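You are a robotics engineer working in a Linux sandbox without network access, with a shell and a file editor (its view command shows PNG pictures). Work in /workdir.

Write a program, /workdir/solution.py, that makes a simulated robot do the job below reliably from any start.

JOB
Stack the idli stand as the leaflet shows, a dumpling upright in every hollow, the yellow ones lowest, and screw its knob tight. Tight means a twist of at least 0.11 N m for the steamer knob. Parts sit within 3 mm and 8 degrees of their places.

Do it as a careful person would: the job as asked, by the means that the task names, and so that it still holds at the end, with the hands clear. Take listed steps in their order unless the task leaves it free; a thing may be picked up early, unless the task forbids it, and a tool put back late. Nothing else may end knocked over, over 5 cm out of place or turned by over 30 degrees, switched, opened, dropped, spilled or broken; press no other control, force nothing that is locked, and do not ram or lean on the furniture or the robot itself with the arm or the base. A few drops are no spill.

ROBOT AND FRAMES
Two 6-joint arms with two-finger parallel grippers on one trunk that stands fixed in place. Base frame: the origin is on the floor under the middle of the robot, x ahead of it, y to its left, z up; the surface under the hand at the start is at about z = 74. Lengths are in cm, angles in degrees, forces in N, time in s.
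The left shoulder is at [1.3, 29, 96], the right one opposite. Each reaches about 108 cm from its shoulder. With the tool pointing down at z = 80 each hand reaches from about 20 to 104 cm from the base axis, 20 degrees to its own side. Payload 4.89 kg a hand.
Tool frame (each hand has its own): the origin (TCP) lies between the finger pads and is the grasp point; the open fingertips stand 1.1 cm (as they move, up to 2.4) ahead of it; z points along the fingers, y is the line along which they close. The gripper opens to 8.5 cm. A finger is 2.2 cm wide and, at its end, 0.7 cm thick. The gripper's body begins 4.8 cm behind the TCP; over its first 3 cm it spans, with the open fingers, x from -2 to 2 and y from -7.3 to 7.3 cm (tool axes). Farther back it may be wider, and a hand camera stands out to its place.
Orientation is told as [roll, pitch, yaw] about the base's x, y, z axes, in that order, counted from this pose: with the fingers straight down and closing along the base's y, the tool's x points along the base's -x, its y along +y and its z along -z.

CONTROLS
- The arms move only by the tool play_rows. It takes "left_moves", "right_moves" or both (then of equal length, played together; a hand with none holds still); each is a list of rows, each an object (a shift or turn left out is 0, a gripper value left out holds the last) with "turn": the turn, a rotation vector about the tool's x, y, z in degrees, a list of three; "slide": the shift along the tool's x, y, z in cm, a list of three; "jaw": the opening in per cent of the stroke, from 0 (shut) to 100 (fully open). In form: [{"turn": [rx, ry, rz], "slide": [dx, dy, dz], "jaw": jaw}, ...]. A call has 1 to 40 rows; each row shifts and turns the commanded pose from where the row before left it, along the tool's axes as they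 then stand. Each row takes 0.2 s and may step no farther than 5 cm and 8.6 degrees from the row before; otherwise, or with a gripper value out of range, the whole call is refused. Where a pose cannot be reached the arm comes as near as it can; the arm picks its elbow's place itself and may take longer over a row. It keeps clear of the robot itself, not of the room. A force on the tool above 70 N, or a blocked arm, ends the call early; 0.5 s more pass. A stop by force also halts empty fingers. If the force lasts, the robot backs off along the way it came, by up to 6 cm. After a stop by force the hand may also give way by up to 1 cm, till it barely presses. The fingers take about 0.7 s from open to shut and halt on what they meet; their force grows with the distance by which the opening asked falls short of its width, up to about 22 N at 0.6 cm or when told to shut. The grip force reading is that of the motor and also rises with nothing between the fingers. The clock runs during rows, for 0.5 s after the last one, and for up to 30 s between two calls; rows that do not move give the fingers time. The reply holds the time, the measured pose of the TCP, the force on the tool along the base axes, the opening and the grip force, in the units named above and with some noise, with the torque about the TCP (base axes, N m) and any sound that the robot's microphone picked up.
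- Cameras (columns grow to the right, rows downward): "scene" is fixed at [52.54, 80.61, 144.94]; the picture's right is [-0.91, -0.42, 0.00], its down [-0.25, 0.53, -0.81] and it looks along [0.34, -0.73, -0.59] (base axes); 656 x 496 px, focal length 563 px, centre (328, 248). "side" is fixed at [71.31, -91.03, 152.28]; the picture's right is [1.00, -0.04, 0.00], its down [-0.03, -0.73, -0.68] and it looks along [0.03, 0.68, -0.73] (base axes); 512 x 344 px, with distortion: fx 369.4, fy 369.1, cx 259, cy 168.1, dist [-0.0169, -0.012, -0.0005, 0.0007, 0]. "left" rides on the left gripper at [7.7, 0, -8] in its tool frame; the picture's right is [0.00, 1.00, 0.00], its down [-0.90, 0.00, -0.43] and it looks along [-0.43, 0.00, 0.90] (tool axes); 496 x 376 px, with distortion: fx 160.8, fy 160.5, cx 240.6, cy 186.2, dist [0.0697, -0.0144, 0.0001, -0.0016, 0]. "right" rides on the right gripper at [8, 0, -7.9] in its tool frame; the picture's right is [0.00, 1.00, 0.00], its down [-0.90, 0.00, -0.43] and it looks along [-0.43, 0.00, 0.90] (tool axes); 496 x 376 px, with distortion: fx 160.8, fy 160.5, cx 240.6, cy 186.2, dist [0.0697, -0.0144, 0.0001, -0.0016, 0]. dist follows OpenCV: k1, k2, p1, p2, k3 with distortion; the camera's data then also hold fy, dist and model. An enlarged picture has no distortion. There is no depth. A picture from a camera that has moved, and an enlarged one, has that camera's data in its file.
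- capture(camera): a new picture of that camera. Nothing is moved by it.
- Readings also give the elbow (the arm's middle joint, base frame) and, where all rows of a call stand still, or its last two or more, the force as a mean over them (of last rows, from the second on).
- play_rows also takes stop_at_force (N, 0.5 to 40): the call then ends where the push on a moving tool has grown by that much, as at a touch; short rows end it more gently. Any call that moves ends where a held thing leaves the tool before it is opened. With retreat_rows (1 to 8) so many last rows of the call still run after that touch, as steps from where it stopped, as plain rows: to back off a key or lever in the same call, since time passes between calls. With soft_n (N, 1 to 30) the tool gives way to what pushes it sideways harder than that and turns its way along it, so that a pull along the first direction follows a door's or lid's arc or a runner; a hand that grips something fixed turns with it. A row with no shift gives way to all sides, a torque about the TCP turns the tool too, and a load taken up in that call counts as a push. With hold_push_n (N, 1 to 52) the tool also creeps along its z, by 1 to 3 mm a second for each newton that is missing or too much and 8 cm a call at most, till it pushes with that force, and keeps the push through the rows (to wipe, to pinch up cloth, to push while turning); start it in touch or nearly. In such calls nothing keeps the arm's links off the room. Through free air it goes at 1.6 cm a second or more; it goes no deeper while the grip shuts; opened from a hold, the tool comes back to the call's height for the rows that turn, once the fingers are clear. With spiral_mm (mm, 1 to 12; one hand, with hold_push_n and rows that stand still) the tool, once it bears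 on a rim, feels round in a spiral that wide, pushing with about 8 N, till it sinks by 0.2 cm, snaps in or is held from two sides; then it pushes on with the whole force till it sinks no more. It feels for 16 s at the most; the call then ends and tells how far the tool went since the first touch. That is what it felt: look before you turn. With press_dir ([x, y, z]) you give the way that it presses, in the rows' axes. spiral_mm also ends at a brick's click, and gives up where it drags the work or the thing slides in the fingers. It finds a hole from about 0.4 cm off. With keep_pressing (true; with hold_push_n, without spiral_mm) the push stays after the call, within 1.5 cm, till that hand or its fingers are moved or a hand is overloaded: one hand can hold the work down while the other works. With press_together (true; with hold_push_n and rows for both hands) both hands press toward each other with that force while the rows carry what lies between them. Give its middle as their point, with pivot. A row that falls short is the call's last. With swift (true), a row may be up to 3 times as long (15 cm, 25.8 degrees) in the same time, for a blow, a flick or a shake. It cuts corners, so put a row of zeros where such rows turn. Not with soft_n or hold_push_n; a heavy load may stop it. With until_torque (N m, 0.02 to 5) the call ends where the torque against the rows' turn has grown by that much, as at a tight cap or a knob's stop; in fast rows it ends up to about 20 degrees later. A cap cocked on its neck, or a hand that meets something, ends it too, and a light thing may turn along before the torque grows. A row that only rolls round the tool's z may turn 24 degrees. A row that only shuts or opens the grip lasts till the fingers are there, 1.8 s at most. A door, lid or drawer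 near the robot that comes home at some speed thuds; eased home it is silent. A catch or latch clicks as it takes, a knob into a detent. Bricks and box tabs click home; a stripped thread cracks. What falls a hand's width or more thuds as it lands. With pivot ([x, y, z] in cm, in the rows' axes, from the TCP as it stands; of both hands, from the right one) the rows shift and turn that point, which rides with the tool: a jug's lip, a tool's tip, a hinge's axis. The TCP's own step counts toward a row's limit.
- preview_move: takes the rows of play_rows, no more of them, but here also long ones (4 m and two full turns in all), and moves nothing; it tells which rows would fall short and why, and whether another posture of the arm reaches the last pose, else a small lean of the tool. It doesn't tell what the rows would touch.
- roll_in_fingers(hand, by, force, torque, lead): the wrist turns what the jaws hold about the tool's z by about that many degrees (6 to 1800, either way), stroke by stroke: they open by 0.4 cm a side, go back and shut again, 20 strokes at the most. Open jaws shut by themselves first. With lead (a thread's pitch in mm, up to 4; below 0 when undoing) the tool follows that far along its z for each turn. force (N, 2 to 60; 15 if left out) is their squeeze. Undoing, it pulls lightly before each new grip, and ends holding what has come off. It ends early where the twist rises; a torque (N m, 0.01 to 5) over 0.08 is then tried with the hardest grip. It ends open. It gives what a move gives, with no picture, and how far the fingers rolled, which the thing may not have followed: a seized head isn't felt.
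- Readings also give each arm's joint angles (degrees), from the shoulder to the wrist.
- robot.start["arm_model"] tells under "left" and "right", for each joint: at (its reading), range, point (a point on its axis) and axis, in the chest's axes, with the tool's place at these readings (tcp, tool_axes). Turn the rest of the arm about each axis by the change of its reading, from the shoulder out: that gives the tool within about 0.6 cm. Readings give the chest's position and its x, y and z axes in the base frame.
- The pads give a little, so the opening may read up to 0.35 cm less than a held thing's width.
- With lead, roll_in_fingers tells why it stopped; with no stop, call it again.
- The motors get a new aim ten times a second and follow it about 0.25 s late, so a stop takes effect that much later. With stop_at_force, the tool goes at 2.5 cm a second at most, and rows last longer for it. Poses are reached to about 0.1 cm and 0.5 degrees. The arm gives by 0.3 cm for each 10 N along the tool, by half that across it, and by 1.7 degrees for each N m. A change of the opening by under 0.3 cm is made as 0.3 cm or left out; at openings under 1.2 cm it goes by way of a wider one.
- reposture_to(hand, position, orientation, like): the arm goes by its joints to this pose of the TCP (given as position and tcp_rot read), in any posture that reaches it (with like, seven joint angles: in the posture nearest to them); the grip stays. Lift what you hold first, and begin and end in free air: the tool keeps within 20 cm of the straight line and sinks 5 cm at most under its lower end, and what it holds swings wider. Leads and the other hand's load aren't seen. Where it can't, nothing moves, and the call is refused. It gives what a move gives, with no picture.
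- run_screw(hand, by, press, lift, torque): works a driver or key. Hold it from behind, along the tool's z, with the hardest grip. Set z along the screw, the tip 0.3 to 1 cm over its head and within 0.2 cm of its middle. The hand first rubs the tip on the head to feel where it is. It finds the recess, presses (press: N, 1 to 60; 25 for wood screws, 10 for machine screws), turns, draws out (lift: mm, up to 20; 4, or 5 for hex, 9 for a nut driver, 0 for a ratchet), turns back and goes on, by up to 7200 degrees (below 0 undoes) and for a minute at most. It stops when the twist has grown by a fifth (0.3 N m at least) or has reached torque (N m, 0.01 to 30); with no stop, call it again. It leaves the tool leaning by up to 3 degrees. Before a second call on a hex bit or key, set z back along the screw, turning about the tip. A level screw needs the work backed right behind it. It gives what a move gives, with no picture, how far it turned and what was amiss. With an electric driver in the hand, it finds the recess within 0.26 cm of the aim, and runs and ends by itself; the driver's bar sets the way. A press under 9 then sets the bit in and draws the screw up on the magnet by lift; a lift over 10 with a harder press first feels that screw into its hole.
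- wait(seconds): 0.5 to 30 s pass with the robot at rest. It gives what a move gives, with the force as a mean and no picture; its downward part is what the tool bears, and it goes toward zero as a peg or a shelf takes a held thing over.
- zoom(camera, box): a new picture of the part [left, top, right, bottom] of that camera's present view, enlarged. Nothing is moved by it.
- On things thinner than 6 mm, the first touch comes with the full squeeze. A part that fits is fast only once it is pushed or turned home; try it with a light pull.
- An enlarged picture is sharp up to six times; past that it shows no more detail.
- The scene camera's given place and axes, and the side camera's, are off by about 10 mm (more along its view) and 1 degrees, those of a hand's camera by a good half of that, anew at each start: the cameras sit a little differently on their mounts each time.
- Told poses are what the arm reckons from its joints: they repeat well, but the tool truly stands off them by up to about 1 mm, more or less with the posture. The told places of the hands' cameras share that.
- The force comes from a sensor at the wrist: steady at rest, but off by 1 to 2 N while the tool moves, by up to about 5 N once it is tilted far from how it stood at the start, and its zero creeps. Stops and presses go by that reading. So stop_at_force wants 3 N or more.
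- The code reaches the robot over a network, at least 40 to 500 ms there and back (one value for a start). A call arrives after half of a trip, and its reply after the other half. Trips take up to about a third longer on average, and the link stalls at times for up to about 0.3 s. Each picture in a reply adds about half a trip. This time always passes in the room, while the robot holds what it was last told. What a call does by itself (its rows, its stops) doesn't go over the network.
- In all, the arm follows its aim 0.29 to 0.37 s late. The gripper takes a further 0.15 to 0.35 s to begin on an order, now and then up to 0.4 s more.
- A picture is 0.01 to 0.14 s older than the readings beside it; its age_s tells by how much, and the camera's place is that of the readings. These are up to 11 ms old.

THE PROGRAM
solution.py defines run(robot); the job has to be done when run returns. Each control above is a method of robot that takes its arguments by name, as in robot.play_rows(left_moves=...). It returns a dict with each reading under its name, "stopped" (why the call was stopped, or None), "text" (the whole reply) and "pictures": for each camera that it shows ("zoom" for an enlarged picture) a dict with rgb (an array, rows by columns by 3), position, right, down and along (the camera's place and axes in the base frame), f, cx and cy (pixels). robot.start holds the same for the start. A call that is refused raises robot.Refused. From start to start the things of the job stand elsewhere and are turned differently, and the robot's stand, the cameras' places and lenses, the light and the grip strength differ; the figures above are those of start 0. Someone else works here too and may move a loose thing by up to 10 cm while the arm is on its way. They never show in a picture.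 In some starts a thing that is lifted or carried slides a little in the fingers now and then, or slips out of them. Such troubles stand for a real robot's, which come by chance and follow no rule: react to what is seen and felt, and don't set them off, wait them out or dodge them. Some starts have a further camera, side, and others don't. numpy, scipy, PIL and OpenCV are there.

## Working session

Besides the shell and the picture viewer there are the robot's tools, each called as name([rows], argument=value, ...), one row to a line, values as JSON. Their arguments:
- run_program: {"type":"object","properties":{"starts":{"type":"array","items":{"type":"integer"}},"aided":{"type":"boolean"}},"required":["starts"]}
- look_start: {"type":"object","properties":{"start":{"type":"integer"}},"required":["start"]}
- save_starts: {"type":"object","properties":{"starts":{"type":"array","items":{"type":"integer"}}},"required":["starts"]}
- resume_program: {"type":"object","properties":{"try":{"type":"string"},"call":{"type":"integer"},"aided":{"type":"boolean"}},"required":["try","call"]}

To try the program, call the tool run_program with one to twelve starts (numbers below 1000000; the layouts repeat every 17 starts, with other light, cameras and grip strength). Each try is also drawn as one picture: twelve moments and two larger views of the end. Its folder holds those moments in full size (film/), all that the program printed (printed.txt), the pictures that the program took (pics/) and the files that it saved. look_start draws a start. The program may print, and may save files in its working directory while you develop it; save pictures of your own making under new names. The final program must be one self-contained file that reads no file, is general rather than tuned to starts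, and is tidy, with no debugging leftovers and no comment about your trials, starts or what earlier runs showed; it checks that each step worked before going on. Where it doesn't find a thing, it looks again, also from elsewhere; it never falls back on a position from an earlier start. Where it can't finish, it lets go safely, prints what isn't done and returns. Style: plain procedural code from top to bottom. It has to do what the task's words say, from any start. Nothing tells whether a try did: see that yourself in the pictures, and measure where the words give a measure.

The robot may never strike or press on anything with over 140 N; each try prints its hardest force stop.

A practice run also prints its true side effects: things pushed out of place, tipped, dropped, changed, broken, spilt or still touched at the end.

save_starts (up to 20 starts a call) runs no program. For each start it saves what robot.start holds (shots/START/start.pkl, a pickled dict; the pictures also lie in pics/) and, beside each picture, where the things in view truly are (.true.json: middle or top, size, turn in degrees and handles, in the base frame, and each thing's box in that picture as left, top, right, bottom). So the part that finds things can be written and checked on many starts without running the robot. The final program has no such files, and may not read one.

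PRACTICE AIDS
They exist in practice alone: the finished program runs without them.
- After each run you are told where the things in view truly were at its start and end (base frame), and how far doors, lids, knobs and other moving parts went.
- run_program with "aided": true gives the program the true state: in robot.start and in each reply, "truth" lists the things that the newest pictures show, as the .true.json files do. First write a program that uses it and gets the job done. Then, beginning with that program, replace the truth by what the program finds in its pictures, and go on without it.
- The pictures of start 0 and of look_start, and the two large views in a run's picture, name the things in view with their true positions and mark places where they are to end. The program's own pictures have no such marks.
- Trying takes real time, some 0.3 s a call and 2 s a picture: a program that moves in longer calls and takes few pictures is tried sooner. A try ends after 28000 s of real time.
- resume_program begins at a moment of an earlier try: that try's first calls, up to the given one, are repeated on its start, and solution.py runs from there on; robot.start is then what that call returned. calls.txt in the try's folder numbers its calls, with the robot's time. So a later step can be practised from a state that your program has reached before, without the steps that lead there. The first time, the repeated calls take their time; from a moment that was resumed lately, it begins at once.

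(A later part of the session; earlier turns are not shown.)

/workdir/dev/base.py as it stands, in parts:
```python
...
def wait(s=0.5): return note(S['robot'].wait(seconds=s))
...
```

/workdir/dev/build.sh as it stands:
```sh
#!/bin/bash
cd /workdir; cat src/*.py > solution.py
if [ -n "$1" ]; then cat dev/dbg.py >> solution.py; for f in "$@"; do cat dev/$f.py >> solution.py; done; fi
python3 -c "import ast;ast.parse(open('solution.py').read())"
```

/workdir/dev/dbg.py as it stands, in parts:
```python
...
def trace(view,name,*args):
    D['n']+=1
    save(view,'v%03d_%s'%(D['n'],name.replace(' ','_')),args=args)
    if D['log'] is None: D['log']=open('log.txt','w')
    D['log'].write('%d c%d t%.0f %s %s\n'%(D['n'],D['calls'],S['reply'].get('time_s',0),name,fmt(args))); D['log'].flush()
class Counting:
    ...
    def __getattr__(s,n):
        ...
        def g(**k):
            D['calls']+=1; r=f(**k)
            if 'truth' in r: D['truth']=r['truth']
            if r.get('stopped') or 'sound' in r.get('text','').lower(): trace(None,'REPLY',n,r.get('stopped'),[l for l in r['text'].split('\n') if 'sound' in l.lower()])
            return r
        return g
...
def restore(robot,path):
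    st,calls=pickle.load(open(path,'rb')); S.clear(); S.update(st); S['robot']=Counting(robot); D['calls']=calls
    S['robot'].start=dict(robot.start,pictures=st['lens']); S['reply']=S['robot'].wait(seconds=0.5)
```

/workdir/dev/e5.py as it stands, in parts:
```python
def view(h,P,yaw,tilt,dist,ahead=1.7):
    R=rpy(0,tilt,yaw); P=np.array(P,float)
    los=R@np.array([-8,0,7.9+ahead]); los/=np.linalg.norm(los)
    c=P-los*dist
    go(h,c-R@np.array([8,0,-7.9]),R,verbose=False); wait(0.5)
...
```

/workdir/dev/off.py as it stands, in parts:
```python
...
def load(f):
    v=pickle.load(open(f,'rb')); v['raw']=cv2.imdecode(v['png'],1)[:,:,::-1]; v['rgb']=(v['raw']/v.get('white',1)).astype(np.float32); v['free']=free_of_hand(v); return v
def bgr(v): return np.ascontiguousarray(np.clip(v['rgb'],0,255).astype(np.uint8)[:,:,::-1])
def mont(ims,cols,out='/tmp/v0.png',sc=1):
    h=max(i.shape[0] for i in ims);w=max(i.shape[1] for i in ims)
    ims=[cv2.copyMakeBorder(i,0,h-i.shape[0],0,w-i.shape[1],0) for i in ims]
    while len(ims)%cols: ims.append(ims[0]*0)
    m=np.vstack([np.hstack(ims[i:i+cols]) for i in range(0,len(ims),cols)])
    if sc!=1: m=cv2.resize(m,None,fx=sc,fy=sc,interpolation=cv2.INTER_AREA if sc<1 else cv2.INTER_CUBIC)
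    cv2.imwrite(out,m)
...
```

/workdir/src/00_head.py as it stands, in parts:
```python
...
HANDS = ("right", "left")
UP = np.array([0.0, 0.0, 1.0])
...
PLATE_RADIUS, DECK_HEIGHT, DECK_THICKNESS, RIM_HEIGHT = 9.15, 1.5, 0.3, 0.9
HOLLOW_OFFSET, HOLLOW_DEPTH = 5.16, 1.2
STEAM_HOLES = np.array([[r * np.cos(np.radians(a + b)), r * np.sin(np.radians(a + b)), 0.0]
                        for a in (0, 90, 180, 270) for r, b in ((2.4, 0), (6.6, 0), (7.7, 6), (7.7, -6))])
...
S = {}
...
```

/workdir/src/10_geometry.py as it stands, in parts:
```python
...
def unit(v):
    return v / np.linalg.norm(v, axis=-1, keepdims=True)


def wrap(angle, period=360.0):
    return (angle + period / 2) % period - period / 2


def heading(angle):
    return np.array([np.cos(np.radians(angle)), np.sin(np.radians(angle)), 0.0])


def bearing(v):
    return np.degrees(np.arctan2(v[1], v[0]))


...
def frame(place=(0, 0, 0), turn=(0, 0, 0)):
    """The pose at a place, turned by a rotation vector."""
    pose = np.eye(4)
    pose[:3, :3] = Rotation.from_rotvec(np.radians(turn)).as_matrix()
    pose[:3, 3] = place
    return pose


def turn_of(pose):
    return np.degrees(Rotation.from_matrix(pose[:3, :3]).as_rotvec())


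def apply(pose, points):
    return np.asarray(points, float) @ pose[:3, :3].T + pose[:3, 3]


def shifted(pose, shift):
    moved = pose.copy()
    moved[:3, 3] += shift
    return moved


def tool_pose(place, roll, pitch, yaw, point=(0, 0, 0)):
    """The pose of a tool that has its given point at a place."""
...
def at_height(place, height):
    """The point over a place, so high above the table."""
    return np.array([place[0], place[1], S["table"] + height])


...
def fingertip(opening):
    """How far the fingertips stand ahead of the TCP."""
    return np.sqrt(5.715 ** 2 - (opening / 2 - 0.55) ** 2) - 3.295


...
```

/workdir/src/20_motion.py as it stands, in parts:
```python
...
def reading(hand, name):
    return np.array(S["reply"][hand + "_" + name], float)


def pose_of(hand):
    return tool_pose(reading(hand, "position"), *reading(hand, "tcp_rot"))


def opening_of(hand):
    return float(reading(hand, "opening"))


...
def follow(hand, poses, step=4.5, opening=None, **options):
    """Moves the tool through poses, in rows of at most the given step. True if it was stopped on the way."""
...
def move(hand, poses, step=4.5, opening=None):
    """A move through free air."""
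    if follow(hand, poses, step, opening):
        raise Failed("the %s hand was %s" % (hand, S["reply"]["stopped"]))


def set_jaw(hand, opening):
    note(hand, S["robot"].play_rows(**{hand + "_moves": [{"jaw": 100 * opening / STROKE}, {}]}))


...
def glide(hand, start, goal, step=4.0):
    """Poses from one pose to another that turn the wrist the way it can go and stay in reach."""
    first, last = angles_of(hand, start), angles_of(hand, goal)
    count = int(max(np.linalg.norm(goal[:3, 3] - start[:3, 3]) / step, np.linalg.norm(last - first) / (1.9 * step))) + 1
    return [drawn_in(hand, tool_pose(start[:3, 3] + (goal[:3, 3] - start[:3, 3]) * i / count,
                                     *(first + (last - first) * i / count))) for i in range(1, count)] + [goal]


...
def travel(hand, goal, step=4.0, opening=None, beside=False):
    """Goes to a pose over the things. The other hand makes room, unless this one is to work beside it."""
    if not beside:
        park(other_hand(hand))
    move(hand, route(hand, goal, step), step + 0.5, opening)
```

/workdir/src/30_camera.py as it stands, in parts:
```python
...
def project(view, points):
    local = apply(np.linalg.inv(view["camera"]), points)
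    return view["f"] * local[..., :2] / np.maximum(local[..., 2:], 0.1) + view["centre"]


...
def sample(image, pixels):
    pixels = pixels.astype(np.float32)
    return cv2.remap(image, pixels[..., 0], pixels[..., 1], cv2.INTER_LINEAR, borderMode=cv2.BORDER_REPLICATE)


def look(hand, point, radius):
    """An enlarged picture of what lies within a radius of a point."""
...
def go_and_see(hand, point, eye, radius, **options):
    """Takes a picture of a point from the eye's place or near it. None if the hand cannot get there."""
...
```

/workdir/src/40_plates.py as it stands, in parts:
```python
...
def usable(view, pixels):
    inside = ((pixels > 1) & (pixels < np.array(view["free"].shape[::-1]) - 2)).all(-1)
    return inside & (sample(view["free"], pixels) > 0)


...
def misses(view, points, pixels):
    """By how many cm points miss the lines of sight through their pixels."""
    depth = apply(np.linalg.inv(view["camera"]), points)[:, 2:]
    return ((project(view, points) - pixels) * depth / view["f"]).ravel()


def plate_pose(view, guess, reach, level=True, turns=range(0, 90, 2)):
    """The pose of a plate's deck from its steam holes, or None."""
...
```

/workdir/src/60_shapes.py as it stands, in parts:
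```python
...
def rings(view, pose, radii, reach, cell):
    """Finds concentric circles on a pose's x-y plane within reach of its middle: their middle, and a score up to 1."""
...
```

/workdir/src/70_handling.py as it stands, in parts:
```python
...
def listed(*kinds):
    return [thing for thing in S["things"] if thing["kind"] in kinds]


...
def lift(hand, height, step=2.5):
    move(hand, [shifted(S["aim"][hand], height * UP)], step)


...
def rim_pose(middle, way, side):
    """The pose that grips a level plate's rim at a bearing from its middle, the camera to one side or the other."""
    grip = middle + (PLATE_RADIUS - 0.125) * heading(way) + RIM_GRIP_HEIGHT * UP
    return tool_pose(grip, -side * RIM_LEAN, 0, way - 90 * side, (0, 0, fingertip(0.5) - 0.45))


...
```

View /tmp/v0.png

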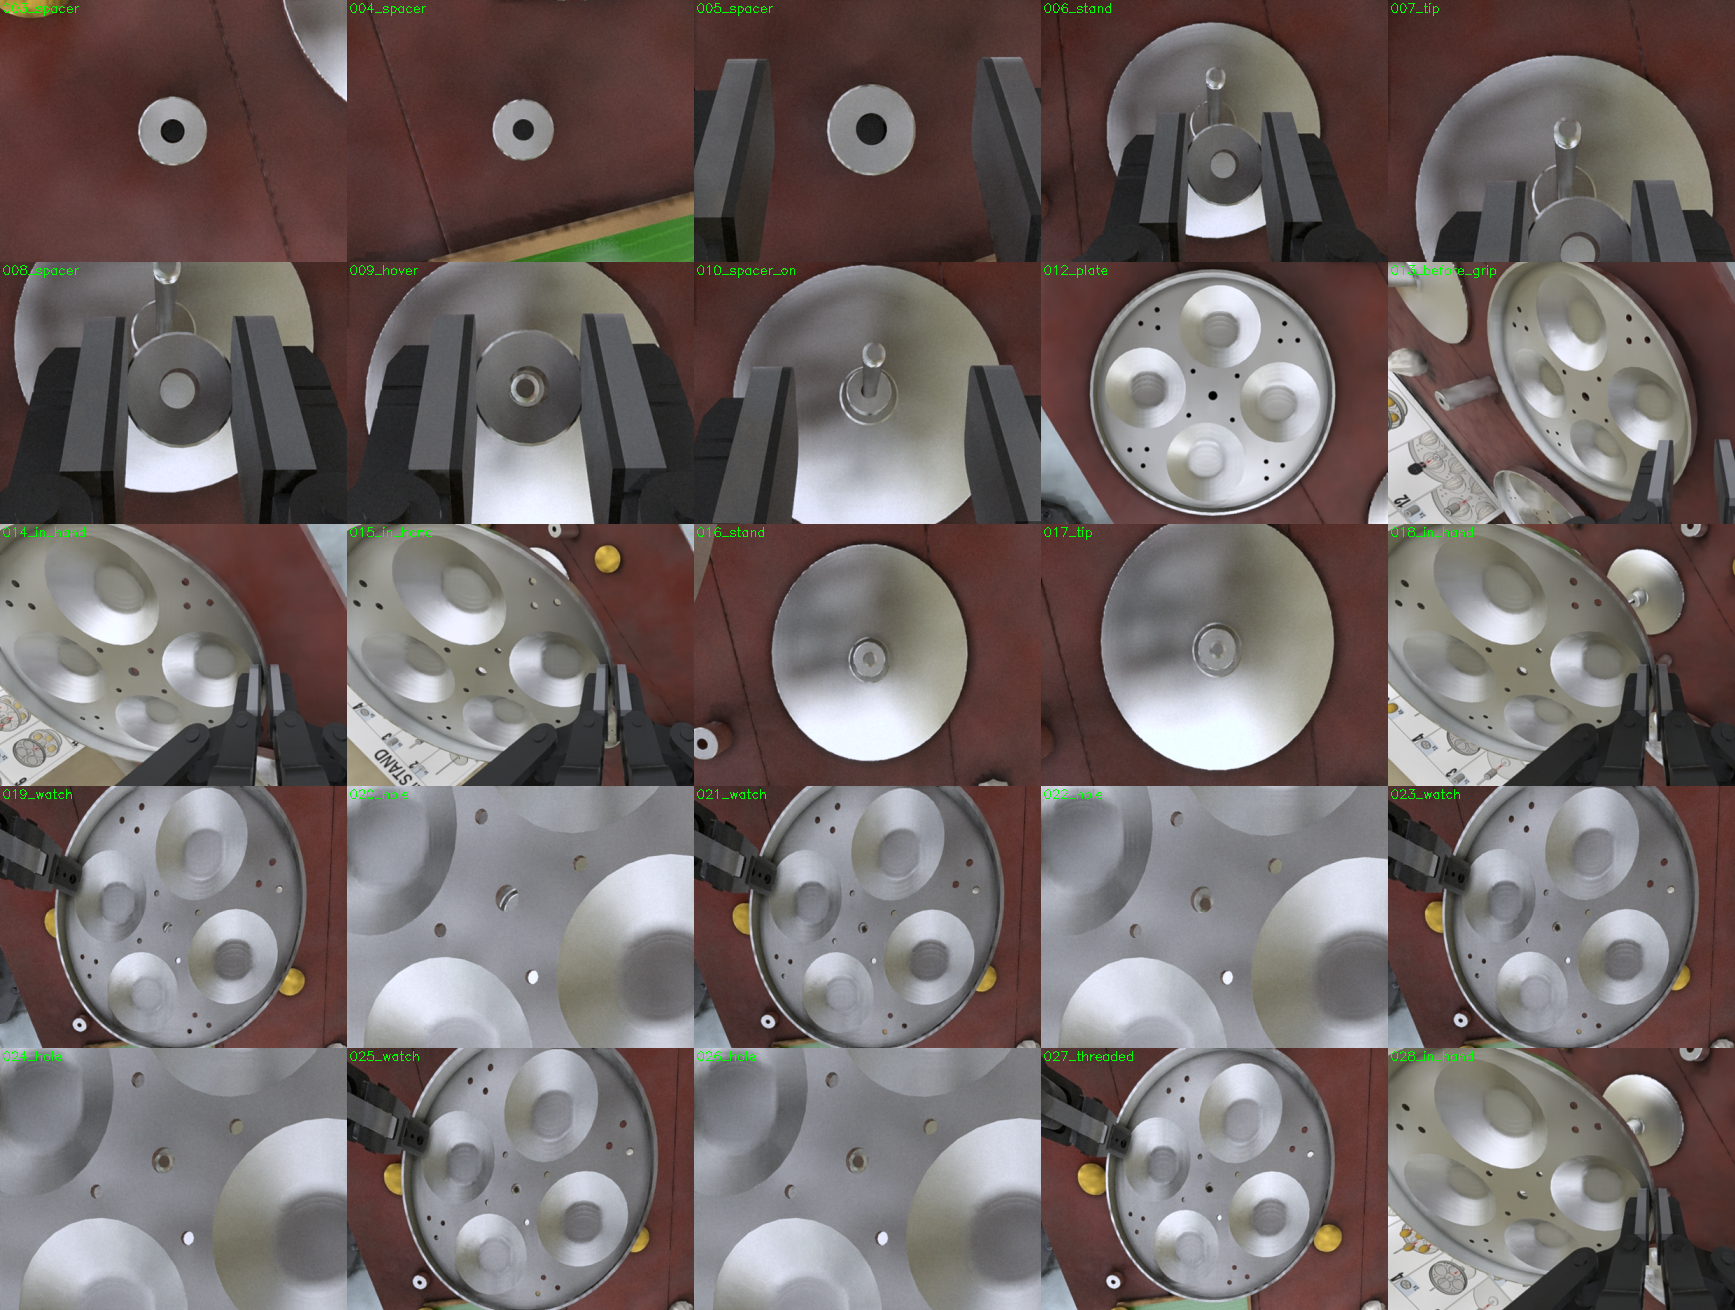

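```bash
cd /workdir; cat dev/e4.py | head -60; cat >> src/40_plates.py <<'E'


def deck_edges():
    """Points on the edges of a plate's hollows and steam holes, and the ways across those edges."""
    circles = [(HOLLOW_OFFSET * heading(a), HOLLOW_RADIUS, 6) for a in range(45, 360, 90)] + [(h, 0.18, 60) for h in STEAM_HOLES]
    ways = [(middle, radius, heading(a)) for middle, radius, step in circles for a in range(0, 360, step)]
    return np.array([middle + radius * way for middle, radius, way in ways]), np.array([way for _, _, way in ways])


def edge_strength(view, slopes, pose, points, ways):
    """How clearly a picture has an edge across each way at points of a pose, from -1 to 1; and the pixels."""
    pixels = project(view, apply(pose, points))
    along = unit(project(view, apply(pose, points + 0.02 * np.cross(UP, ways))) - pixels)
    slope = sample(slopes, pixels.reshape(len(pixels), -1, 2)).reshape(pixels.shape)
    across, beside = along[..., 0] * slope[..., 1] - along[..., 1] * slope[..., 0], (along * slope).sum(-1)
    valid = usable(view, pixels.reshape(len(pixels), -1, 2)).reshape(pixels.shape[:-1])
    return valid * (across ** 2 - beside ** 2) / (across ** 2 + beside ** 2 + 0.12 ** 2), pixels, along


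def track_plate(view, guesses, stiff=0.0):
    """The pose of a plate's deck from the edges on it, starting at the best of some guesses, and a score up to 1."""
    points, ways = deck_edges()
    light = np.sqrt(view["rgb"][..., 1] + 5)
    coarse, fine = (np.dstack(np.gradient(cv2.GaussianBlur(light, (0, 0), blur))[::-1]) for blur in (2.0, 0.9))
    scores = [edge_strength(view, 2 * coarse, guess, points[:240], ways[:240])[0].mean() for guess in guesses]
    results = []
    for index in np.argsort(scores)[::-1][:3]:
        pose = guesses[index]
        for reach, count in ((0.45, 240), (0.25, 240), (0.12, None), (0.06, None)):
            offsets = np.linspace(-reach, reach, 25)[:, None]
            strength, pixels, along = edge_strength(view, fine, pose, points[:count, None] + offsets * ways[:count, None], ways[:count, None])
            best = (np.arange(len(pixels)), (strength - 0.1 * (offsets.T / reach) ** 2).argmax(1))
            good = strength[best] > 0.25
            if good.sum() < 30:
                break
            pixels, along, chosen = pixels[best][good], along[best][good], points[:count][good]

            def errors(q):
                missed = misses(view, apply(pose @ frame(q[:3], q[3:]), chosen), pixels).reshape(-1, 2)
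                return np.concatenate([missed[:, 0] * along[:, 1] - missed[:, 1] * along[:, 0], 0.01 * q, stiff * q[3:5]])

            q = least_squares(errors, np.zeros(6), loss="cauchy", f_scale=reach / 4, max_nfev=15).x
            pose = pose @ frame(q[:3], q[3:])
        results.append((pose, float(edge_strength(view, fine, pose, points[:240], ways[:240])[0].mean())))
    return max(results, key=lambda result: result[1])
E
sed -i 's/^HOLLOW_OFFSET, HOLLOW_DEPTH = 5.16, 1.2/HOLLOW_OFFSET, HOLLOW_RADIUS, HOLLOW_DEPTH = 5.16, 3.1, 1.2/' src/00_head.py
cat > /tmp/a.py <<'E'
exec(open('/workdir/dev/off.py').read())
import time
R='runs/010_start31/'
L=lambda n: load(glob.glob(R+'v%03d*'%n)[0])
v=L(12); p0=plate_pose(v,frame(v['args'][0]),1); p,sc=track_plate(v,[p0]); print(sc,p[:3,3]-p0[:3,3],turn_of(np.linalg.inv(p0)@p))
# circle sizes
for a in range(45,360,90):
    r=[rings(v,p0@frame(5.16*heading(a)),[rr],0.4,0.02) for rr in np.arange(2.9,3.25,0.025)]; i=np.argmax([x[1] for x in r]); print(2.9+0.025*i,r[i][1],np.linalg.norm(apply(np.linalg.inv(p0),r[i][0])))
print([round(np.mean([rings(v,p0@frame(h),[rr],0.1,0.02)[1] for h in STEAM_HOLES[k::4]]),2) for k in (0,1,2) for rr in (0.14,0.17,0.2,0.23)])
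v=L(13); p1,sc=track_plate(v,[p0]); print(sc,p1[:3,3]-p0[:3,3])
tool=v['tool']@frame((0,0,3)); held=np.linalg.inv(tool)@p1
g=(0,0,fingertip(.5)-.45)
ims=[]
for n in (14,15,18,28):
    v=L(n); t0=time.time()
    G=[v['tool']@frame(g,(a,0,0))@frame(-np.array(g))@held for a in range(-30,31,2)]
    p,sc=track_plate(v,G); d=np.linalg.inv(held)@np.linalg.inv(v['tool'])@p
    print(n,round(sc,2),'tilt',np.degrees(np.arccos(p[2,2])).round(1),turn_of(np.linalg.inv(v['tool'])@p@np.linalg.inv(held)),'grip in plate',apply(np.linalg.inv(p)@v['tool'],g),round(time.time()-t0,2))
    im=bgr(v)
    for u in project(v,apply(p,deck_edges()[0])): cv2.circle(im,tuple(u.round().astype(int)),0,(0,0,255))
    ims.append(im)
mont(ims,2,sc=1.3)
E
python3 /tmp/a.py
```

```text
def plate_truth(near):
    T=[t for t in S['robot'].capture(camera='side')['truth'] if 'plate' in t['name']]
    t=min(T,key=lambda t:np.hypot(t['centre'][0]-near[0],t['centre'][1]-near[1])); print('   PLATE',t['centre'],t['yaw'],t['tilt'],t['foot_top_z']); return t
def run(robot):
    begin(robot)
    go('right',[70,-25,77],rpy(0,-62,90)) if 0 else go('right',[70.5,-22,86],rpy(0,-55,90))
    P=np.array([70.5,15.6,0])
    for k,(phi,tt) in enumerate([(25,0.45),(35,0.55),(45,0.7)]):
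        t=plate_truth(P); P=np.array([t['centre'][0],t['centre'][1],0])
        R=rpy(-phi,0,0)
        G=P+[0,9.025,75.8]+R[:,2]*(tt-2.42)
        go('left',G-R[:,2]*3+[0,0,8],R,jaw=22,verbose=False)
        go('left',G-R[:,2]*2,R,verbose=False)
        go('left',G,R,step=0.5,stop_at_force=4)
        jaw('left',0,2)
        go('left',G+[0,0,8],R,step=0.5); plate_truth(P)
        zoom('right',G+[0,-6,6],6,'a%d'%k)
        zoom('left',P+[0,0,83.5],2,'b%d'%k)
        wait(20); show('left'); plate_truth(P)
        go('left',G+[0,0,18],R,verbose=False); go('left',G+[-8,0,18],R,verbose=False);go('left',G+[0,0,8],R); plate_truth(P)
        zoom('right',G+[0,-6,6],6,'c%d'%k)
        go('left',G,R,step=0.5,stop_at_force=4)
        jaw('left',1.9,2)
        go('left',G-R[:,2]*3,R,verbose=False)
0.7890520860309667 [ 0.   -0.    0.13] [ 0.2  -0.09 -0.03]
3.1 0.8158168196678162 5.207832879612128
3.1 0.8756954669952393 5.201222959852357
3.1 0.677248477935791 5.202678761424812
3.1 0.9083590507507324 5.204450514787666
[np.float64(0.99), np.float64(0.99), np.float64(0.99), np.float64(0.96), np.float64(0.99), np.float64(0.99), np.float64(0.99), np.float64(0.97), np.float64(0.99), np.float64(0.99), np.float64(0.99), np.float64(0.97)]
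0.6698303854013232 [-0.03  0.11  0.03]
14 0.57 tilt 21.2 [21.19 -0.53 -1.53] grip in plate [-6.19  6.37  0.35] 0.09
15 0.62 tilt 20.8 [21.17 -0.5  -1.49] grip in plate [-6.2   6.37  0.37] 0.07
18 0.57 tilt 20.7 [21.01 -0.51 -1.53] grip in plate [-6.19  6.37  0.37] 0.08
28 0.6 tilt 20.5 [20.78 -0.5  -1.51] grip in plate [-6.19  6.37  0.35] 0.09
```

View /tmp/v0.png

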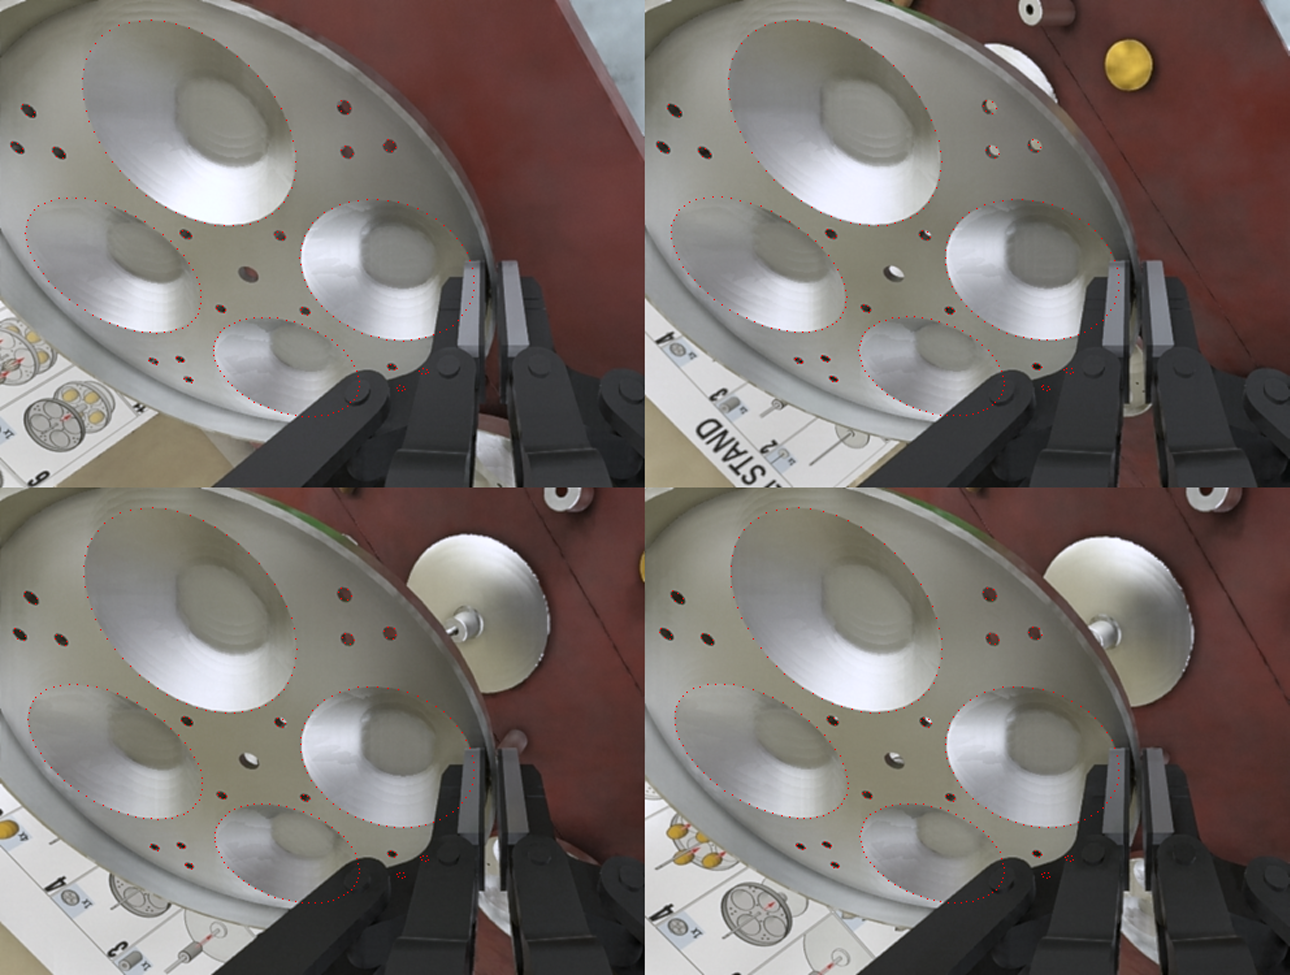

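```bash
cd /workdir; cut -c1-230 runs/006_start14/printed.txt | head -50; python3 - <<'E'
import cv2,numpy as np
ims=[cv2.imread('/workdir/runs/006_start14/%s.png'%n) for n in ('a0','c0','b0','a1','c1','b1')]
cv2.imwrite('/tmp/v0.png',np.vstack([np.hstack([cv2.resize(i,(496,375)) for i in ims[k:k+3]]) for k in (0,3)]))
E
```

```text
go right [ 70.5 -22.   86. ] err [ 0.    0.03 -0.06] rot [-0.25 -0.1  -0.17] F [0.5, -3.5, 0.9] T [0.16, 0.09, 0.05] op 8.53 0.0 t 3.4 real 2.0 []
   PLATE [70.5, 15.6, 75.2] -81.0 0 [74.0, 76.4]
go left [70.5  25.46 77.59] err [ 0.    0.01 -0.02] rot [-0.1  -0.04 -0.09] F [0.0, 0.0, -0.7] T [-0.11, 0.0, 0.01] op 1.89 0.0 t 9.4 real 1.2 []
jaw 0.00 left t 11.2 [70.5, 25.46, 77.55] [-24.6, 0.0, 0.1] F [0.1, 0.7, -0.3] T [0.03, 0.02, 0.01] op 0.47 20.3 []
go left [70.5  25.46 85.59] err [ 0.02  0.03 -0.08] rot [ 0.   -0.04 -0.09] F [0.1, 0.5, -3.0] T [0.0, 0.02, -0.02] op 0.47 19.9 t 15.2 real 3.8 []
   PLATE [70.8, 15.8, 83.5] -79.0 3 [81.8, 85.2]
 left t 37.0 [70.51, 25.49, 85.5] [-25.0, 0.0, 0.1] F [0.1, 0.5, -3.0] T [-0.01, 0.02, -0.01] op 0.47 20.0 []
   PLATE [70.8, 15.8, 83.4] -79.0 3 [81.7, 85.1]
go left [70.5  25.46 85.59] err [ 0.03 -0.01 -0.02] rot [ 0.   -0.04 -0.09] F [0.6, 0.8, -2.3] T [0.0, 0.07, -0.03] op 0.53 20.0 t 43.3 real 2.0 []
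   PLATE [70.9, 15.8, 83.3] -79.0 2 [81.8, 84.8]
go left [70.5  25.46 77.59] err [0.02 0.03 0.06] rot [ 0.   -0.04 -0.09] F [0.6, 0.8, -2.0] T [0.0, 0.05, 0.01] op 0.53 19.9 t 48.0 real 3.3 []
jaw 1.90 left t 49.8 [70.52, 25.49, 77.62] [-25.1, -0.1, 0.1] F [0.1, 0.8, -0.8] T [-0.21, 0.01, 0.04] op 1.89 0.1 []
   PLATE [70.9, 15.8, 75.2] -79.0 0 [74.0, 76.4]
go left [70.9  25.9  77.33] err [0.03 0.03 0.01] rot [ 0.   -0.06 -0.08] F [0.0, 0.5, -0.7] T [-0.19, -0.02, 0.06] op 1.89 0.0 t 55.6 real 1.0 []
jaw 0.00 left t 57.4 [70.93, 25.91, 77.29] [-34.6, 0.0, 0.1] F [0.3, 0.9, -0.6] T [-0.05, 0.01, 0.01] op 0.53 20.4 []
go left [70.9  25.9  85.33] err [-0.03 -0.02  0.07] rot [ 0.   -0.06 -0.08] F [0.4, 0.5, -3.4] T [-0.05, 0.04, 0.0] op 0.53 20.4 t 61.4 real 3.5 []
   PLATE [70.8, 16.0, 84.8] -78.0 11 [81.6, 88.1]
 left t 83.2 [70.87, 25.88, 85.38] [-35.0, 0.0, 0.1] F [0.5, 0.5, -3.4] T [-0.06, 0.05, -0.01] op 0.53 19.9 []
   PLATE [70.8, 16.0, 84.8] -78.0 11 [81.6, 88.0]
go left [70.9  25.9  85.33] err [ 0.05 -0.08  0.04] rot [ 0.   -0.06 -0.08] F [0.5, 0.8, -2.6] T [-0.04, 0.05, -0.01] op 0.53 20.1 t 89.5 real 2.7 []
   PLATE [70.9, 15.9, 84.7] -78.0 11 [81.6, 87.9]
go left [70.9  25.9  77.33] err [ 0.05 -0.04  0.05] rot [ 0.   -0.06 -0.08] F [0.5, 0.5, -2.8] T [-0.05, 0.03, 0.0] op 0.53 20.3 t 94.2 real 4.4 []
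jaw 1.90 left t 95.9 [70.94, 25.87, 77.39] [-35.0, 0.0, 0.1] F [1.1, -0.1, -0.7] T [-0.12, 0.11, -0.06] op 1.89 0.1 []
   PLATE [70.9, 15.7, 75.2] -78.0 0 [74.0, 76.4]
go left [70.9  25.94 77.02] err [ 0.09 -0.03  0.05] rot [-0.2  -0.14 -0.14] F [0.9, 1.4, -0.9] T [-0.32, 0.08, -0.06] op 1.89 0.0 t 101.5 real 1.1 []
jaw 0.00 left t 103.2 [70.99, 25.9, 77.02] [-44.5, 0.0, 0.2] F [1.3, 0.6, -1.0] T [-0.06, 0.12, -0.09] op 0.37 18.7 []
go left [70.9  25.94 85.02] err [ 0.   -0.02 -0.06] rot [-0.1  -0.21 -0.07] F [0.2, 1.5, -3.8] T [-0.27, 0.02, -0.01] op 0.4 18.7 t 107.2 real 4.0 []
   PLATE [70.8, 16.5, 87.4] -77.0 30 [80.9, 93.8]
 left t 128.9 [70.9, 25.92, 84.95] [-44.9, -0.1, 0.2] F [0.2, 1.5, -3.8] T [-0.26, 0.01, 0.0] op 0.4 18.2 []
   PLATE [70.8, 16.5, 87.3] -77.0 30 [80.9, 93.6]
go left [70.9  25.94 85.02] err [ 0.03 -0.02 -0.06] rot [-0.   -0.07  0.07] F [0.5, 0.8, -3.3] T [-0.14, 0.02, -0.01] op 0.56 20.0 t 133.5 real 1.6 []
   PLATE [70.8, 15.8, 85.2] -78.0 16 [81.1, 89.2]
go left [70.9  25.94 77.02] err [ 0.07 -0.01  0.05] rot [-0.   -0.07  0.07] F [1.1, 1.7, -3.2] T [-0.21, 0.08, -0.08] op 0.56 20.4 t 138.2 real 3.7 []
jaw 1.90 left t 140.7 [70.98, 25.94, 77.08] [-44.8, -0.1, 0.0] F [0.1, 0.3, 1.2] T [-0.15, -0.01, 0.02] op 1.89 0.1 []
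```

View /tmp/v0.png

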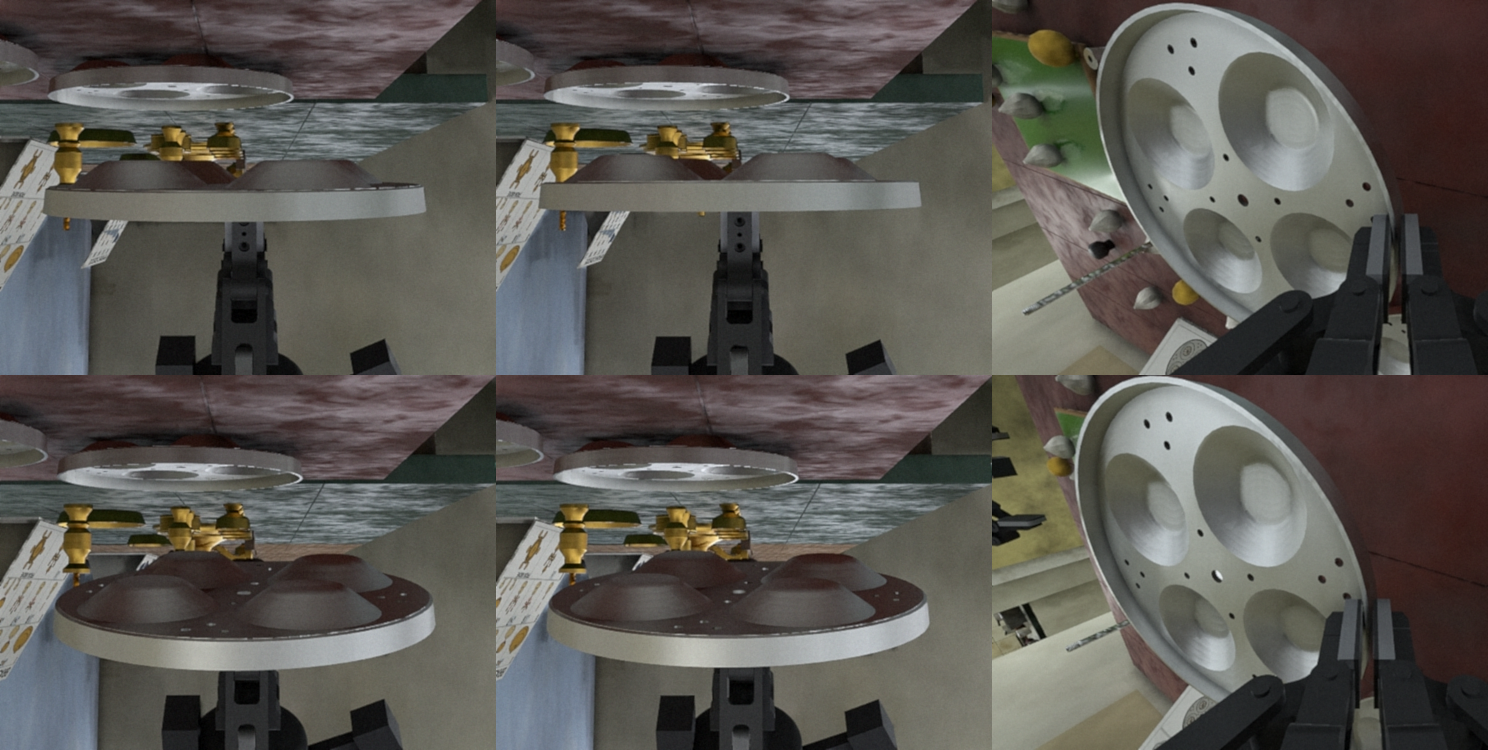

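```bash
cd /workdir; sed -i 's/= 5.16, 3.1, 1.2/= 5.2, 3.1, 1.2/' src/00_head.py; cat > dev/r2.py <<'E'
def run(robot):
    restore(robot,'/workdir/runs/010_start31/state_b.pkl')
    hand='left'; thing=min(listed('plate'),key=lambda t:t['at'][1]); mid=at_height(thing['at'],1.5)
    view=go_and_see(hand,mid,at_height(mid,34),10); plate=plate_pose(view,frame(mid),2)
    for az,lean,dz,tt in [(0,25,0.3,0.45),(15,25,0.3,0.45),(30,25,0.3,0.45),(45,25,0.3,0.45),(45,10,0.3,0.45),(45,25,0.3,0.7),(0,25,0.3,0.7),(0,10,0.3,0.3),(45,25,0.5,0.4),(0,25,0.5,0.4)]:
        plate=frame(at_height(plate[:3,3],1.5),bearing(plate[:3,0])*UP)
        way=90+wrap(bearing(plate[:3,0])+az-90,90); g=np.array([0,0,fingertip(0.5)-tt])
        pose=tool_pose(plate[:3,3]+9.025*heading(way)+dz*UP,-lean,0,way-90,g)
        if az==0 and lean==25 and tt==0.45: travel(hand,pose@frame((0,0,-3)),opening=2.0)
        else: move(hand,glide(hand,S['aim'][hand],shifted(pose@frame((0,0,-3)),2*UP))+[pose@frame((0,0,-3))])
        st=follow(hand,[pose],1.0,stop_at_force=4); set_jaw(hand,0); held=np.linalg.inv(pose_of(hand))@plate
        out=['az %d lean %d dz %.1f tt %.2f stop %d'%(az,lean,dz,tt,st)]
        def meas():
            v=look(hand,(pose_of(hand)@held)[:3,3],9)
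            p,sc=track_plate(v,[v['tool']@frame(g,(a,0,0))@frame(-g)@held for a in range(-30,31,2)])
            h=np.linalg.inv(v['tool'])@p; gp=apply(np.linalg.inv(h),(0,0,fingertip(0.5)))
            out.append('[sc %.2f rel %.1f side %.1f tip r%.2f z%.2f op %.2f F%.0f]'%(sc,np.degrees(np.arctan2(h[1,2],-h[2,2])),np.degrees(np.arcsin(h[0,2])),np.hypot(*gp[:2]),gp[2],opening_of(hand),reading(hand,'grasp_force'))); return h
        meas(); lift(hand,3.5,1.0); h=meas()
        lv=shifted(plate,4*UP)@np.linalg.inv(h); move(hand,[lv],1.0); h=meas()
        move(hand,[shifted(lv,10*UP),shifted(lv,[-8,0,10]),shifted(lv,10*UP),lv],3.0); h=meas()
        follow(hand,[shifted(plate,2*UP)@np.linalg.inv(h),shifted(plate,0.1*UP)@np.linalg.inv(h)],0.7,stop_at_force=5); set_jaw(hand,2.0); move(hand,[S['aim'][hand]@frame((0,0,-3))])
        v=look(hand,plate[:3,3],9); p=plate_pose(v,plate,2.0,turns=range(-10,11,2))
        trace(v,'exp',' '.join(out),None if p is None else p[:3,3]-plate[:3,3])
        if p is None: return
        plate=p
E
dev/build.sh r2; sed -n 73,77p runs/010_start31/calls.txt | cut -c1-150
```

```text
73 147.3 s play_rows
74 149.9 s play_rows
75 150.2 s zoom
76 154.5 s play_rows
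77 158.2 s play_rows
```

resume_program(try="010_start31", call=75)

```text
start 31: the program crashed; ended at 200 s after 27 calls; force stops 0; side effects: none; picture: runs/011_start31/film.png
truly, at the start (base frame, cm): steamer foot middle [82.0, -3.0, 81.9], turned -90.0 degrees; short spacer middle [77.0, -13.1, 75.0], turned 34.0 degrees; steamer plate middle [70.5, 15.6, 75.2], turned -81.0 degrees; round dumpling middle [73.7, -51.7, 75.5], turned 129.0 degrees; round dumpling middle [67.6, 0.9, 75.5], turned -121.0 degrees; round dumpling middle [97.1, -12.0, 75.5], turned 84.0 degrees; round dumpling middle [65.2, -18.1, 76.5], turned -35.0 degrees; long spacer middle [70.4, -5.9, 76.2], turned 140.0 degrees; steamer plate middle [76.0, 40.4, 75.2], turned -68.0 degrees; pointed dumpling middle [72.8, -32.9, 76.8], turned 5.0 degrees; pointed dumpling middle [96.2, -1.0, 75.8], turned 145.0 degrees; pointed dumpling middle [60.2, -26.9, 75.8], turned 97.0 degrees; pointed dumpling middle [89.7, -26.9, 75.8], turned -47.0 degrees; long spacer middle [84.8, 8.3, 76.2], turned 72.0 degrees; steamer plate middle [92.2, 25.7, 75.2], turned -49.0 degrees; pointed dumpling middle [89.2, -14.0, 75.8], turned 26.0 degrees
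truly, at the end (base frame, cm): steamer foot middle [82.0, -3.0, 81.9], turned -90.0 degrees; short spacer middle [82.0, -3.0, 76.2], turned 60.0 degrees; steamer plate middle [70.1, 17.0, 75.2], turned -79.0 degrees; round dumpling middle [73.7, -51.7, 75.5], turned 129.0 degrees; round dumpling middle [67.6, 0.9, 75.5], turned -121.0 degrees; round dumpling middle [97.1, -12.0, 75.5], turned 84.0 degrees; round dumpling middle [65.2, -18.1, 76.5], turned -35.0 degrees; long spacer middle [70.4, -5.9, 76.2], turned 140.0 degrees; steamer plate middle [76.0, 40.4, 75.2], turned -68.0 degrees; pointed dumpling middle [72.8, -32.9, 76.8], turned 5.0 degrees; pointed dumpling middle [96.2, -1.0, 75.8], turned 145.0 degrees; pointed dumpling middle [60.2, -26.9, 75.8], turned 97.0 degrees; pointed dumpling middle [89.7, -26.9, 75.8], turned -47.0 degrees; long spacer middle [84.8, 8.3, 76.2], turned 72.0 degrees; steamer plate middle [92.2, 25.7, 75.2], turned -49.0 degrees; pointed dumpling middle [89.2, -14.0, 75.8], turned 26.0 degrees
Traceback (most recent call last):
  File "solution.py", line 1362, in run
    move(hand,[shifted(lv,10*UP),shifted(lv,[-8,0,10]),shifted(lv,10*UP),lv],3.0); h=meas()
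    ~~~~^^^^^^^^^^^^^^^^^^^^^^^^^^^^^^^^^^^^^^^^^^^^^^^^^^^^^^^^^^^^^^^^^^^^^^^^^
  File "solution.py", line 301, in move
    raise Failed("the %s hand was %s" % (hand, S["reply"]["stopped"]))
<run_path>.Failed: the left hand was stopped in row 6 (left hand): the held thing left the tool; the commanded pose is now the measured one
```

```bash
cd /workdir; cat runs/011_start31/log.txt | cut -c1-400
```

```text
1 c93 t186 exp az 0 lean 25 dz 0.3 tt 0.45 stop 0 [sc 0.72 rel -3.5 side -0.4 tip r8.89 z-0.05 op 0.48 F42] [sc 0.72 rel -3.7 side -0.4 tip r8.88 z-0.06 op 0.48 F42] [sc 0.74 rel -4.0 side -0.4 tip r8.89 z-0.05 op 0.48 F43] [sc 0.75 rel -4.0 side -0.4 tip r8.89 z-0.04 op 0.48 F43] [-0.08  0.02  0.05]
2 c102 t198 REPLY play_rows stopped in row 6 (left hand): the held thing left the tool; the commanded pose is now the measured one []
```

```bash
cd /workdir; python3 - <<'E'
s=open('dev/dbg.py').read()
s=s.replace("trace(None,'REPLY',n,r.get('stopped'),[l for l in r['text'].split('\\n') if 'sound' in l.lower()])","trace(None,'REPLY',n,str(r.get('stopped'))[:70],[l for l in r['text'].split('\\n') if 'sound' in l.lower()],[(r.get(h+'_opening'),r.get(h+'_grasp_force'),r.get(h+'_force')) for h in HANDS])")
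open('dev/dbg.py','w').write(s)
s=open('dev/r2.py').read()
s=s.replace("""        move(hand,[shifted(lv,10*UP),shifted(lv,[-8,0,10]),shifted(lv,10*UP),lv],3.0); h=meas()
        follow(""","""        if follow(hand,[shifted(lv,10*UP),shifted(lv,[-8,0,10]),shifted(lv,10*UP),lv],3.0):
            trace(None,'LOST',' '.join(out),S['reply']['text']); wait=S['robot'].wait(seconds=2); trace(None,'then',wait['left_opening'])
            view=go_and_see(hand,mid,at_height(mid,40),16); plate=plate_pose(view,frame(mid),7); travel(hand,rim_pose(plate[:3,3]+8*UP,90,1),opening=2.0); continue
        h=meas()
        follow(""")
s=s.replace("move(hand,glide(hand,S['aim'][hand],shifted(pose@frame((0,0,-3)),2*UP))+[pose@frame((0,0,-3))])","move(hand,glide(hand,S['aim'][hand],shifted(pose@frame((0,0,-3)),2*UP))+[pose@frame((0,0,-3))],opening=2.0)")
open('dev/r2.py','w').write(s)
E
dev/build.sh r2
```

```text
(no output)
```

resume_program(try="010_start31", call=75)

```text
start 31: the program ran to its end; ended at 391 s after 144 calls; force stops 0; side effects: none; picture: runs/012_start31/film.png
truly, at the start (base frame, cm): steamer foot middle [82.0, -3.0, 81.9], turned -90.0 degrees; short spacer middle [77.0, -13.1, 75.0], turned 34.0 degrees; steamer plate middle [70.5, 15.6, 75.2], turned -81.0 degrees; round dumpling middle [73.7, -51.7, 75.5], turned 129.0 degrees; round dumpling middle [67.6, 0.9, 75.5], turned -121.0 degrees; round dumpling middle [97.1, -12.0, 75.5], turned 84.0 degrees; round dumpling middle [65.2, -18.1, 76.5], turned -35.0 degrees; long spacer middle [70.4, -5.9, 76.2], turned 140.0 degrees; steamer plate middle [76.0, 40.4, 75.2], turned -68.0 degrees; pointed dumpling middle [72.8, -32.9, 76.8], turned 5.0 degrees; pointed dumpling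 middle [96.2, -1.0, 75.8], turned 145.0 degrees; pointed dumpling middle [60.2, -26.9, 75.8], turned 97.0 degrees; pointed dumpling middle [89.7, -26.9, 75.8], turned -47.0 degrees; long spacer middle [84.8, 8.3, 76.2], turned 72.0 degrees; steamer plate middle [92.2, 25.7, 75.2], turned -49.0 degrees; pointed dumpling middle [89.2, -14.0, 75.8], turned 26.0 degrees
truly, at the end (base frame, cm): steamer foot middle [82.0, -3.0, 81.9], turned -90.0 degrees; short spacer middle [82.0, -3.0, 76.2], turned 60.0 degrees; steamer plate middle [70.3, 16.3, 75.2], turned -79.0 degrees; round dumpling middle [73.7, -51.7, 75.5], turned 129.0 degrees; round dumpling middle [67.6, 0.9, 75.5], turned -121.0 degrees; round dumpling middle [97.1, -12.0, 75.5], turned 84.0 degrees; round dumpling middle [65.2, -18.1, 76.5], turned -35.0 degrees; long spacer middle [70.4, -5.9, 76.2], turned 140.0 degrees; steamer plate middle [76.0, 40.4, 75.2], turned -68.0 degrees; pointed dumpling middle [72.8, -32.9, 76.8], turned 5.0 degrees; pointed dumpling middle [96.2, -1.0, 75.8], turned 145.0 degrees; pointed dumpling middle [60.2, -26.9, 75.8], turned 97.0 degrees; pointed dumpling middle [89.7, -26.9, 75.8], turned -47.0 degrees; long spacer middle [84.8, 8.3, 76.2], turned 72.0 degrees; steamer plate middle [92.2, 25.7, 75.2], turned -49.0 degrees; pointed dumpling middle [89.2, -14.0, 75.8], turned 26.0 degrees
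```

```bash
cd /workdir; cat $(ls -d runs/* | tail -1)/log.txt | cut -c1-400
```

```text
1 c93 t186 exp az 0 lean 25 dz 0.3 tt 0.45 stop 0 [sc 0.72 rel -3.7 side -0.3 tip r8.89 z-0.02 op 0.48 F42] [sc 0.73 rel -3.7 side -0.3 tip r8.89 z-0.01 op 0.48 F43] [sc 0.75 rel -4.1 side -0.3 tip r8.89 z-0.01 op 0.48 F42] [sc 0.76 rel -4.2 side -0.3 tip r8.89 z-0.02 op 0.48 F42] [-0.06  0.04  0.06]
2 c107 t209 exp az 15 lean 25 dz 0.3 tt 0.45 stop 0 [sc 0.37 rel -1.9 side -0.8 tip r8.89 z0.25 op 0.28 F40] [sc 0.35 rel -1.5 side -1.7 tip r8.91 z0.27 op 0.28 F40] [sc 0.57 rel -3.8 side -0.9 tip r8.85 z0.03 op 0.23 F40] [sc 0.68 rel -4.5 side -0.4 tip r8.84 z-0.05 op 0.23 F39] [-0.03  0.07  0.01]
3 c121 t231 exp az 30 lean 25 dz 0.3 tt 0.45 stop 0 [sc 0.66 rel -4.0 side -0.3 tip r8.85 z-0.04 op 0.23 F40] [sc 0.65 rel -4.2 side -0.3 tip r8.85 z-0.05 op 0.23 F40] [sc 0.61 rel -4.6 side -0.3 tip r8.84 z-0.07 op 0.23 F39] [sc 0.61 rel -4.6 side -0.3 tip r8.83 z-0.06 op 0.23 F40] [-0.07  0.06  0.03]
4 c135 t255 exp az 45 lean 25 dz 0.3 tt 0.45 stop 0 [sc 0.67 rel -3.5 side -0.3 tip r8.90 z-0.04 op 0.48 F43] [sc 0.68 rel -3.7 side -0.3 tip r8.89 z-0.04 op 0.48 F42] [sc 0.70 rel -3.8 side -0.3 tip r8.90 z-0.03 op 0.48 F42] [sc 0.70 rel -4.0 side -0.3 tip r8.89 z-0.04 op 0.48 F42] [0.04 0.05 0.06]
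5 c149 t277 exp az 45 lean 10 dz 0.3 tt 0.45 stop 0 [sc 0.67 rel -5.7 side -0.2 tip r8.88 z-0.08 op 0.48 F42] [sc 0.67 rel -5.7 side -0.2 tip r8.88 z-0.09 op 0.48 F43] [sc 0.68 rel -5.6 side -0.1 tip r8.88 z-0.09 op 0.48 F42] [sc 0.67 rel -5.6 side -0.1 tip r8.88 z-0.09 op 0.48 F43] [ 0.   -0.01  0.05]
6 c163 t299 exp az 45 lean 25 dz 0.3 tt 0.70 stop 0 [sc 0.67 rel -24.9 side -0.4 tip r8.63 z-0.29 op 0.85 F45] [sc 0.67 rel -3.7 side -0.2 tip r8.89 z-0.05 op 0.48 F43] [sc 0.70 rel -3.8 side -0.2 tip r8.89 z-0.05 op 0.48 F42] [sc 0.70 rel -3.9 side -0.2 tip r8.90 z-0.03 op 0.48 F42] [0.01 0.1  0.03]
7 c177 t322 exp az 0 lean 25 dz 0.3 tt 0.70 stop 0 [sc 0.71 rel -3.6 side -0.2 tip r8.89 z-0.05 op 0.48 F42] [sc 0.71 rel -3.7 side -0.2 tip r8.89 z-0.05 op 0.48 F42] [sc 0.74 rel -3.9 side -0.2 tip r8.89 z-0.05 op 0.48 F43] [sc 0.74 rel -4.0 side -0.2 tip r8.89 z-0.05 op 0.48 F42] [-0.01  0.06  0.06]
8 c191 t344 exp az 0 lean 10 dz 0.3 tt 0.30 stop 0 [sc 0.75 rel -5.2 side -0.2 tip r8.88 z-0.03 op 0.48 F42] [sc 0.74 rel -5.2 side -0.2 tip r8.88 z-0.03 op 0.48 F42] [sc 0.72 rel -5.2 side -0.2 tip r8.89 z-0.03 op 0.48 F42] [sc 0.72 rel -5.1 side -0.3 tip r8.88 z-0.02 op 0.48 F42] [-0.03  0.07  0.04]
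9 c205 t367 exp az 45 lean 25 dz 0.5 tt 0.40 stop 0 [sc 0.73 rel -7.1 side 0.1 tip r8.89 z0.16 op 0.48 F43] [sc 0.73 rel -7.1 side 0.0 tip r8.89 z0.17 op 0.48 F43] [sc 0.73 rel -7.1 side 0.1 tip r8.89 z0.15 op 0.48 F42] [sc 0.73 rel -7.1 side 0.1 tip r8.89 z0.15 op 0.48 F43] [0.06 0.07 0.04]
10 c219 t390 exp az 0 lean 25 dz 0.5 tt 0.40 stop 0 [sc 0.74 rel -7.8 side -0.3 tip r8.87 z0.16 op 0.53 F43] [sc 0.73 rel -7.8 side -0.3 tip r8.88 z0.16 op 0.53 F43] [sc 0.74 rel -7.7 side -0.3 tip r8.88 z0.17 op 0.48 F43] [sc 0.73 rel -7.6 side -0.3 tip r8.88 z0.17 op 0.48 F43] [0.04 0.09 0.04]
```

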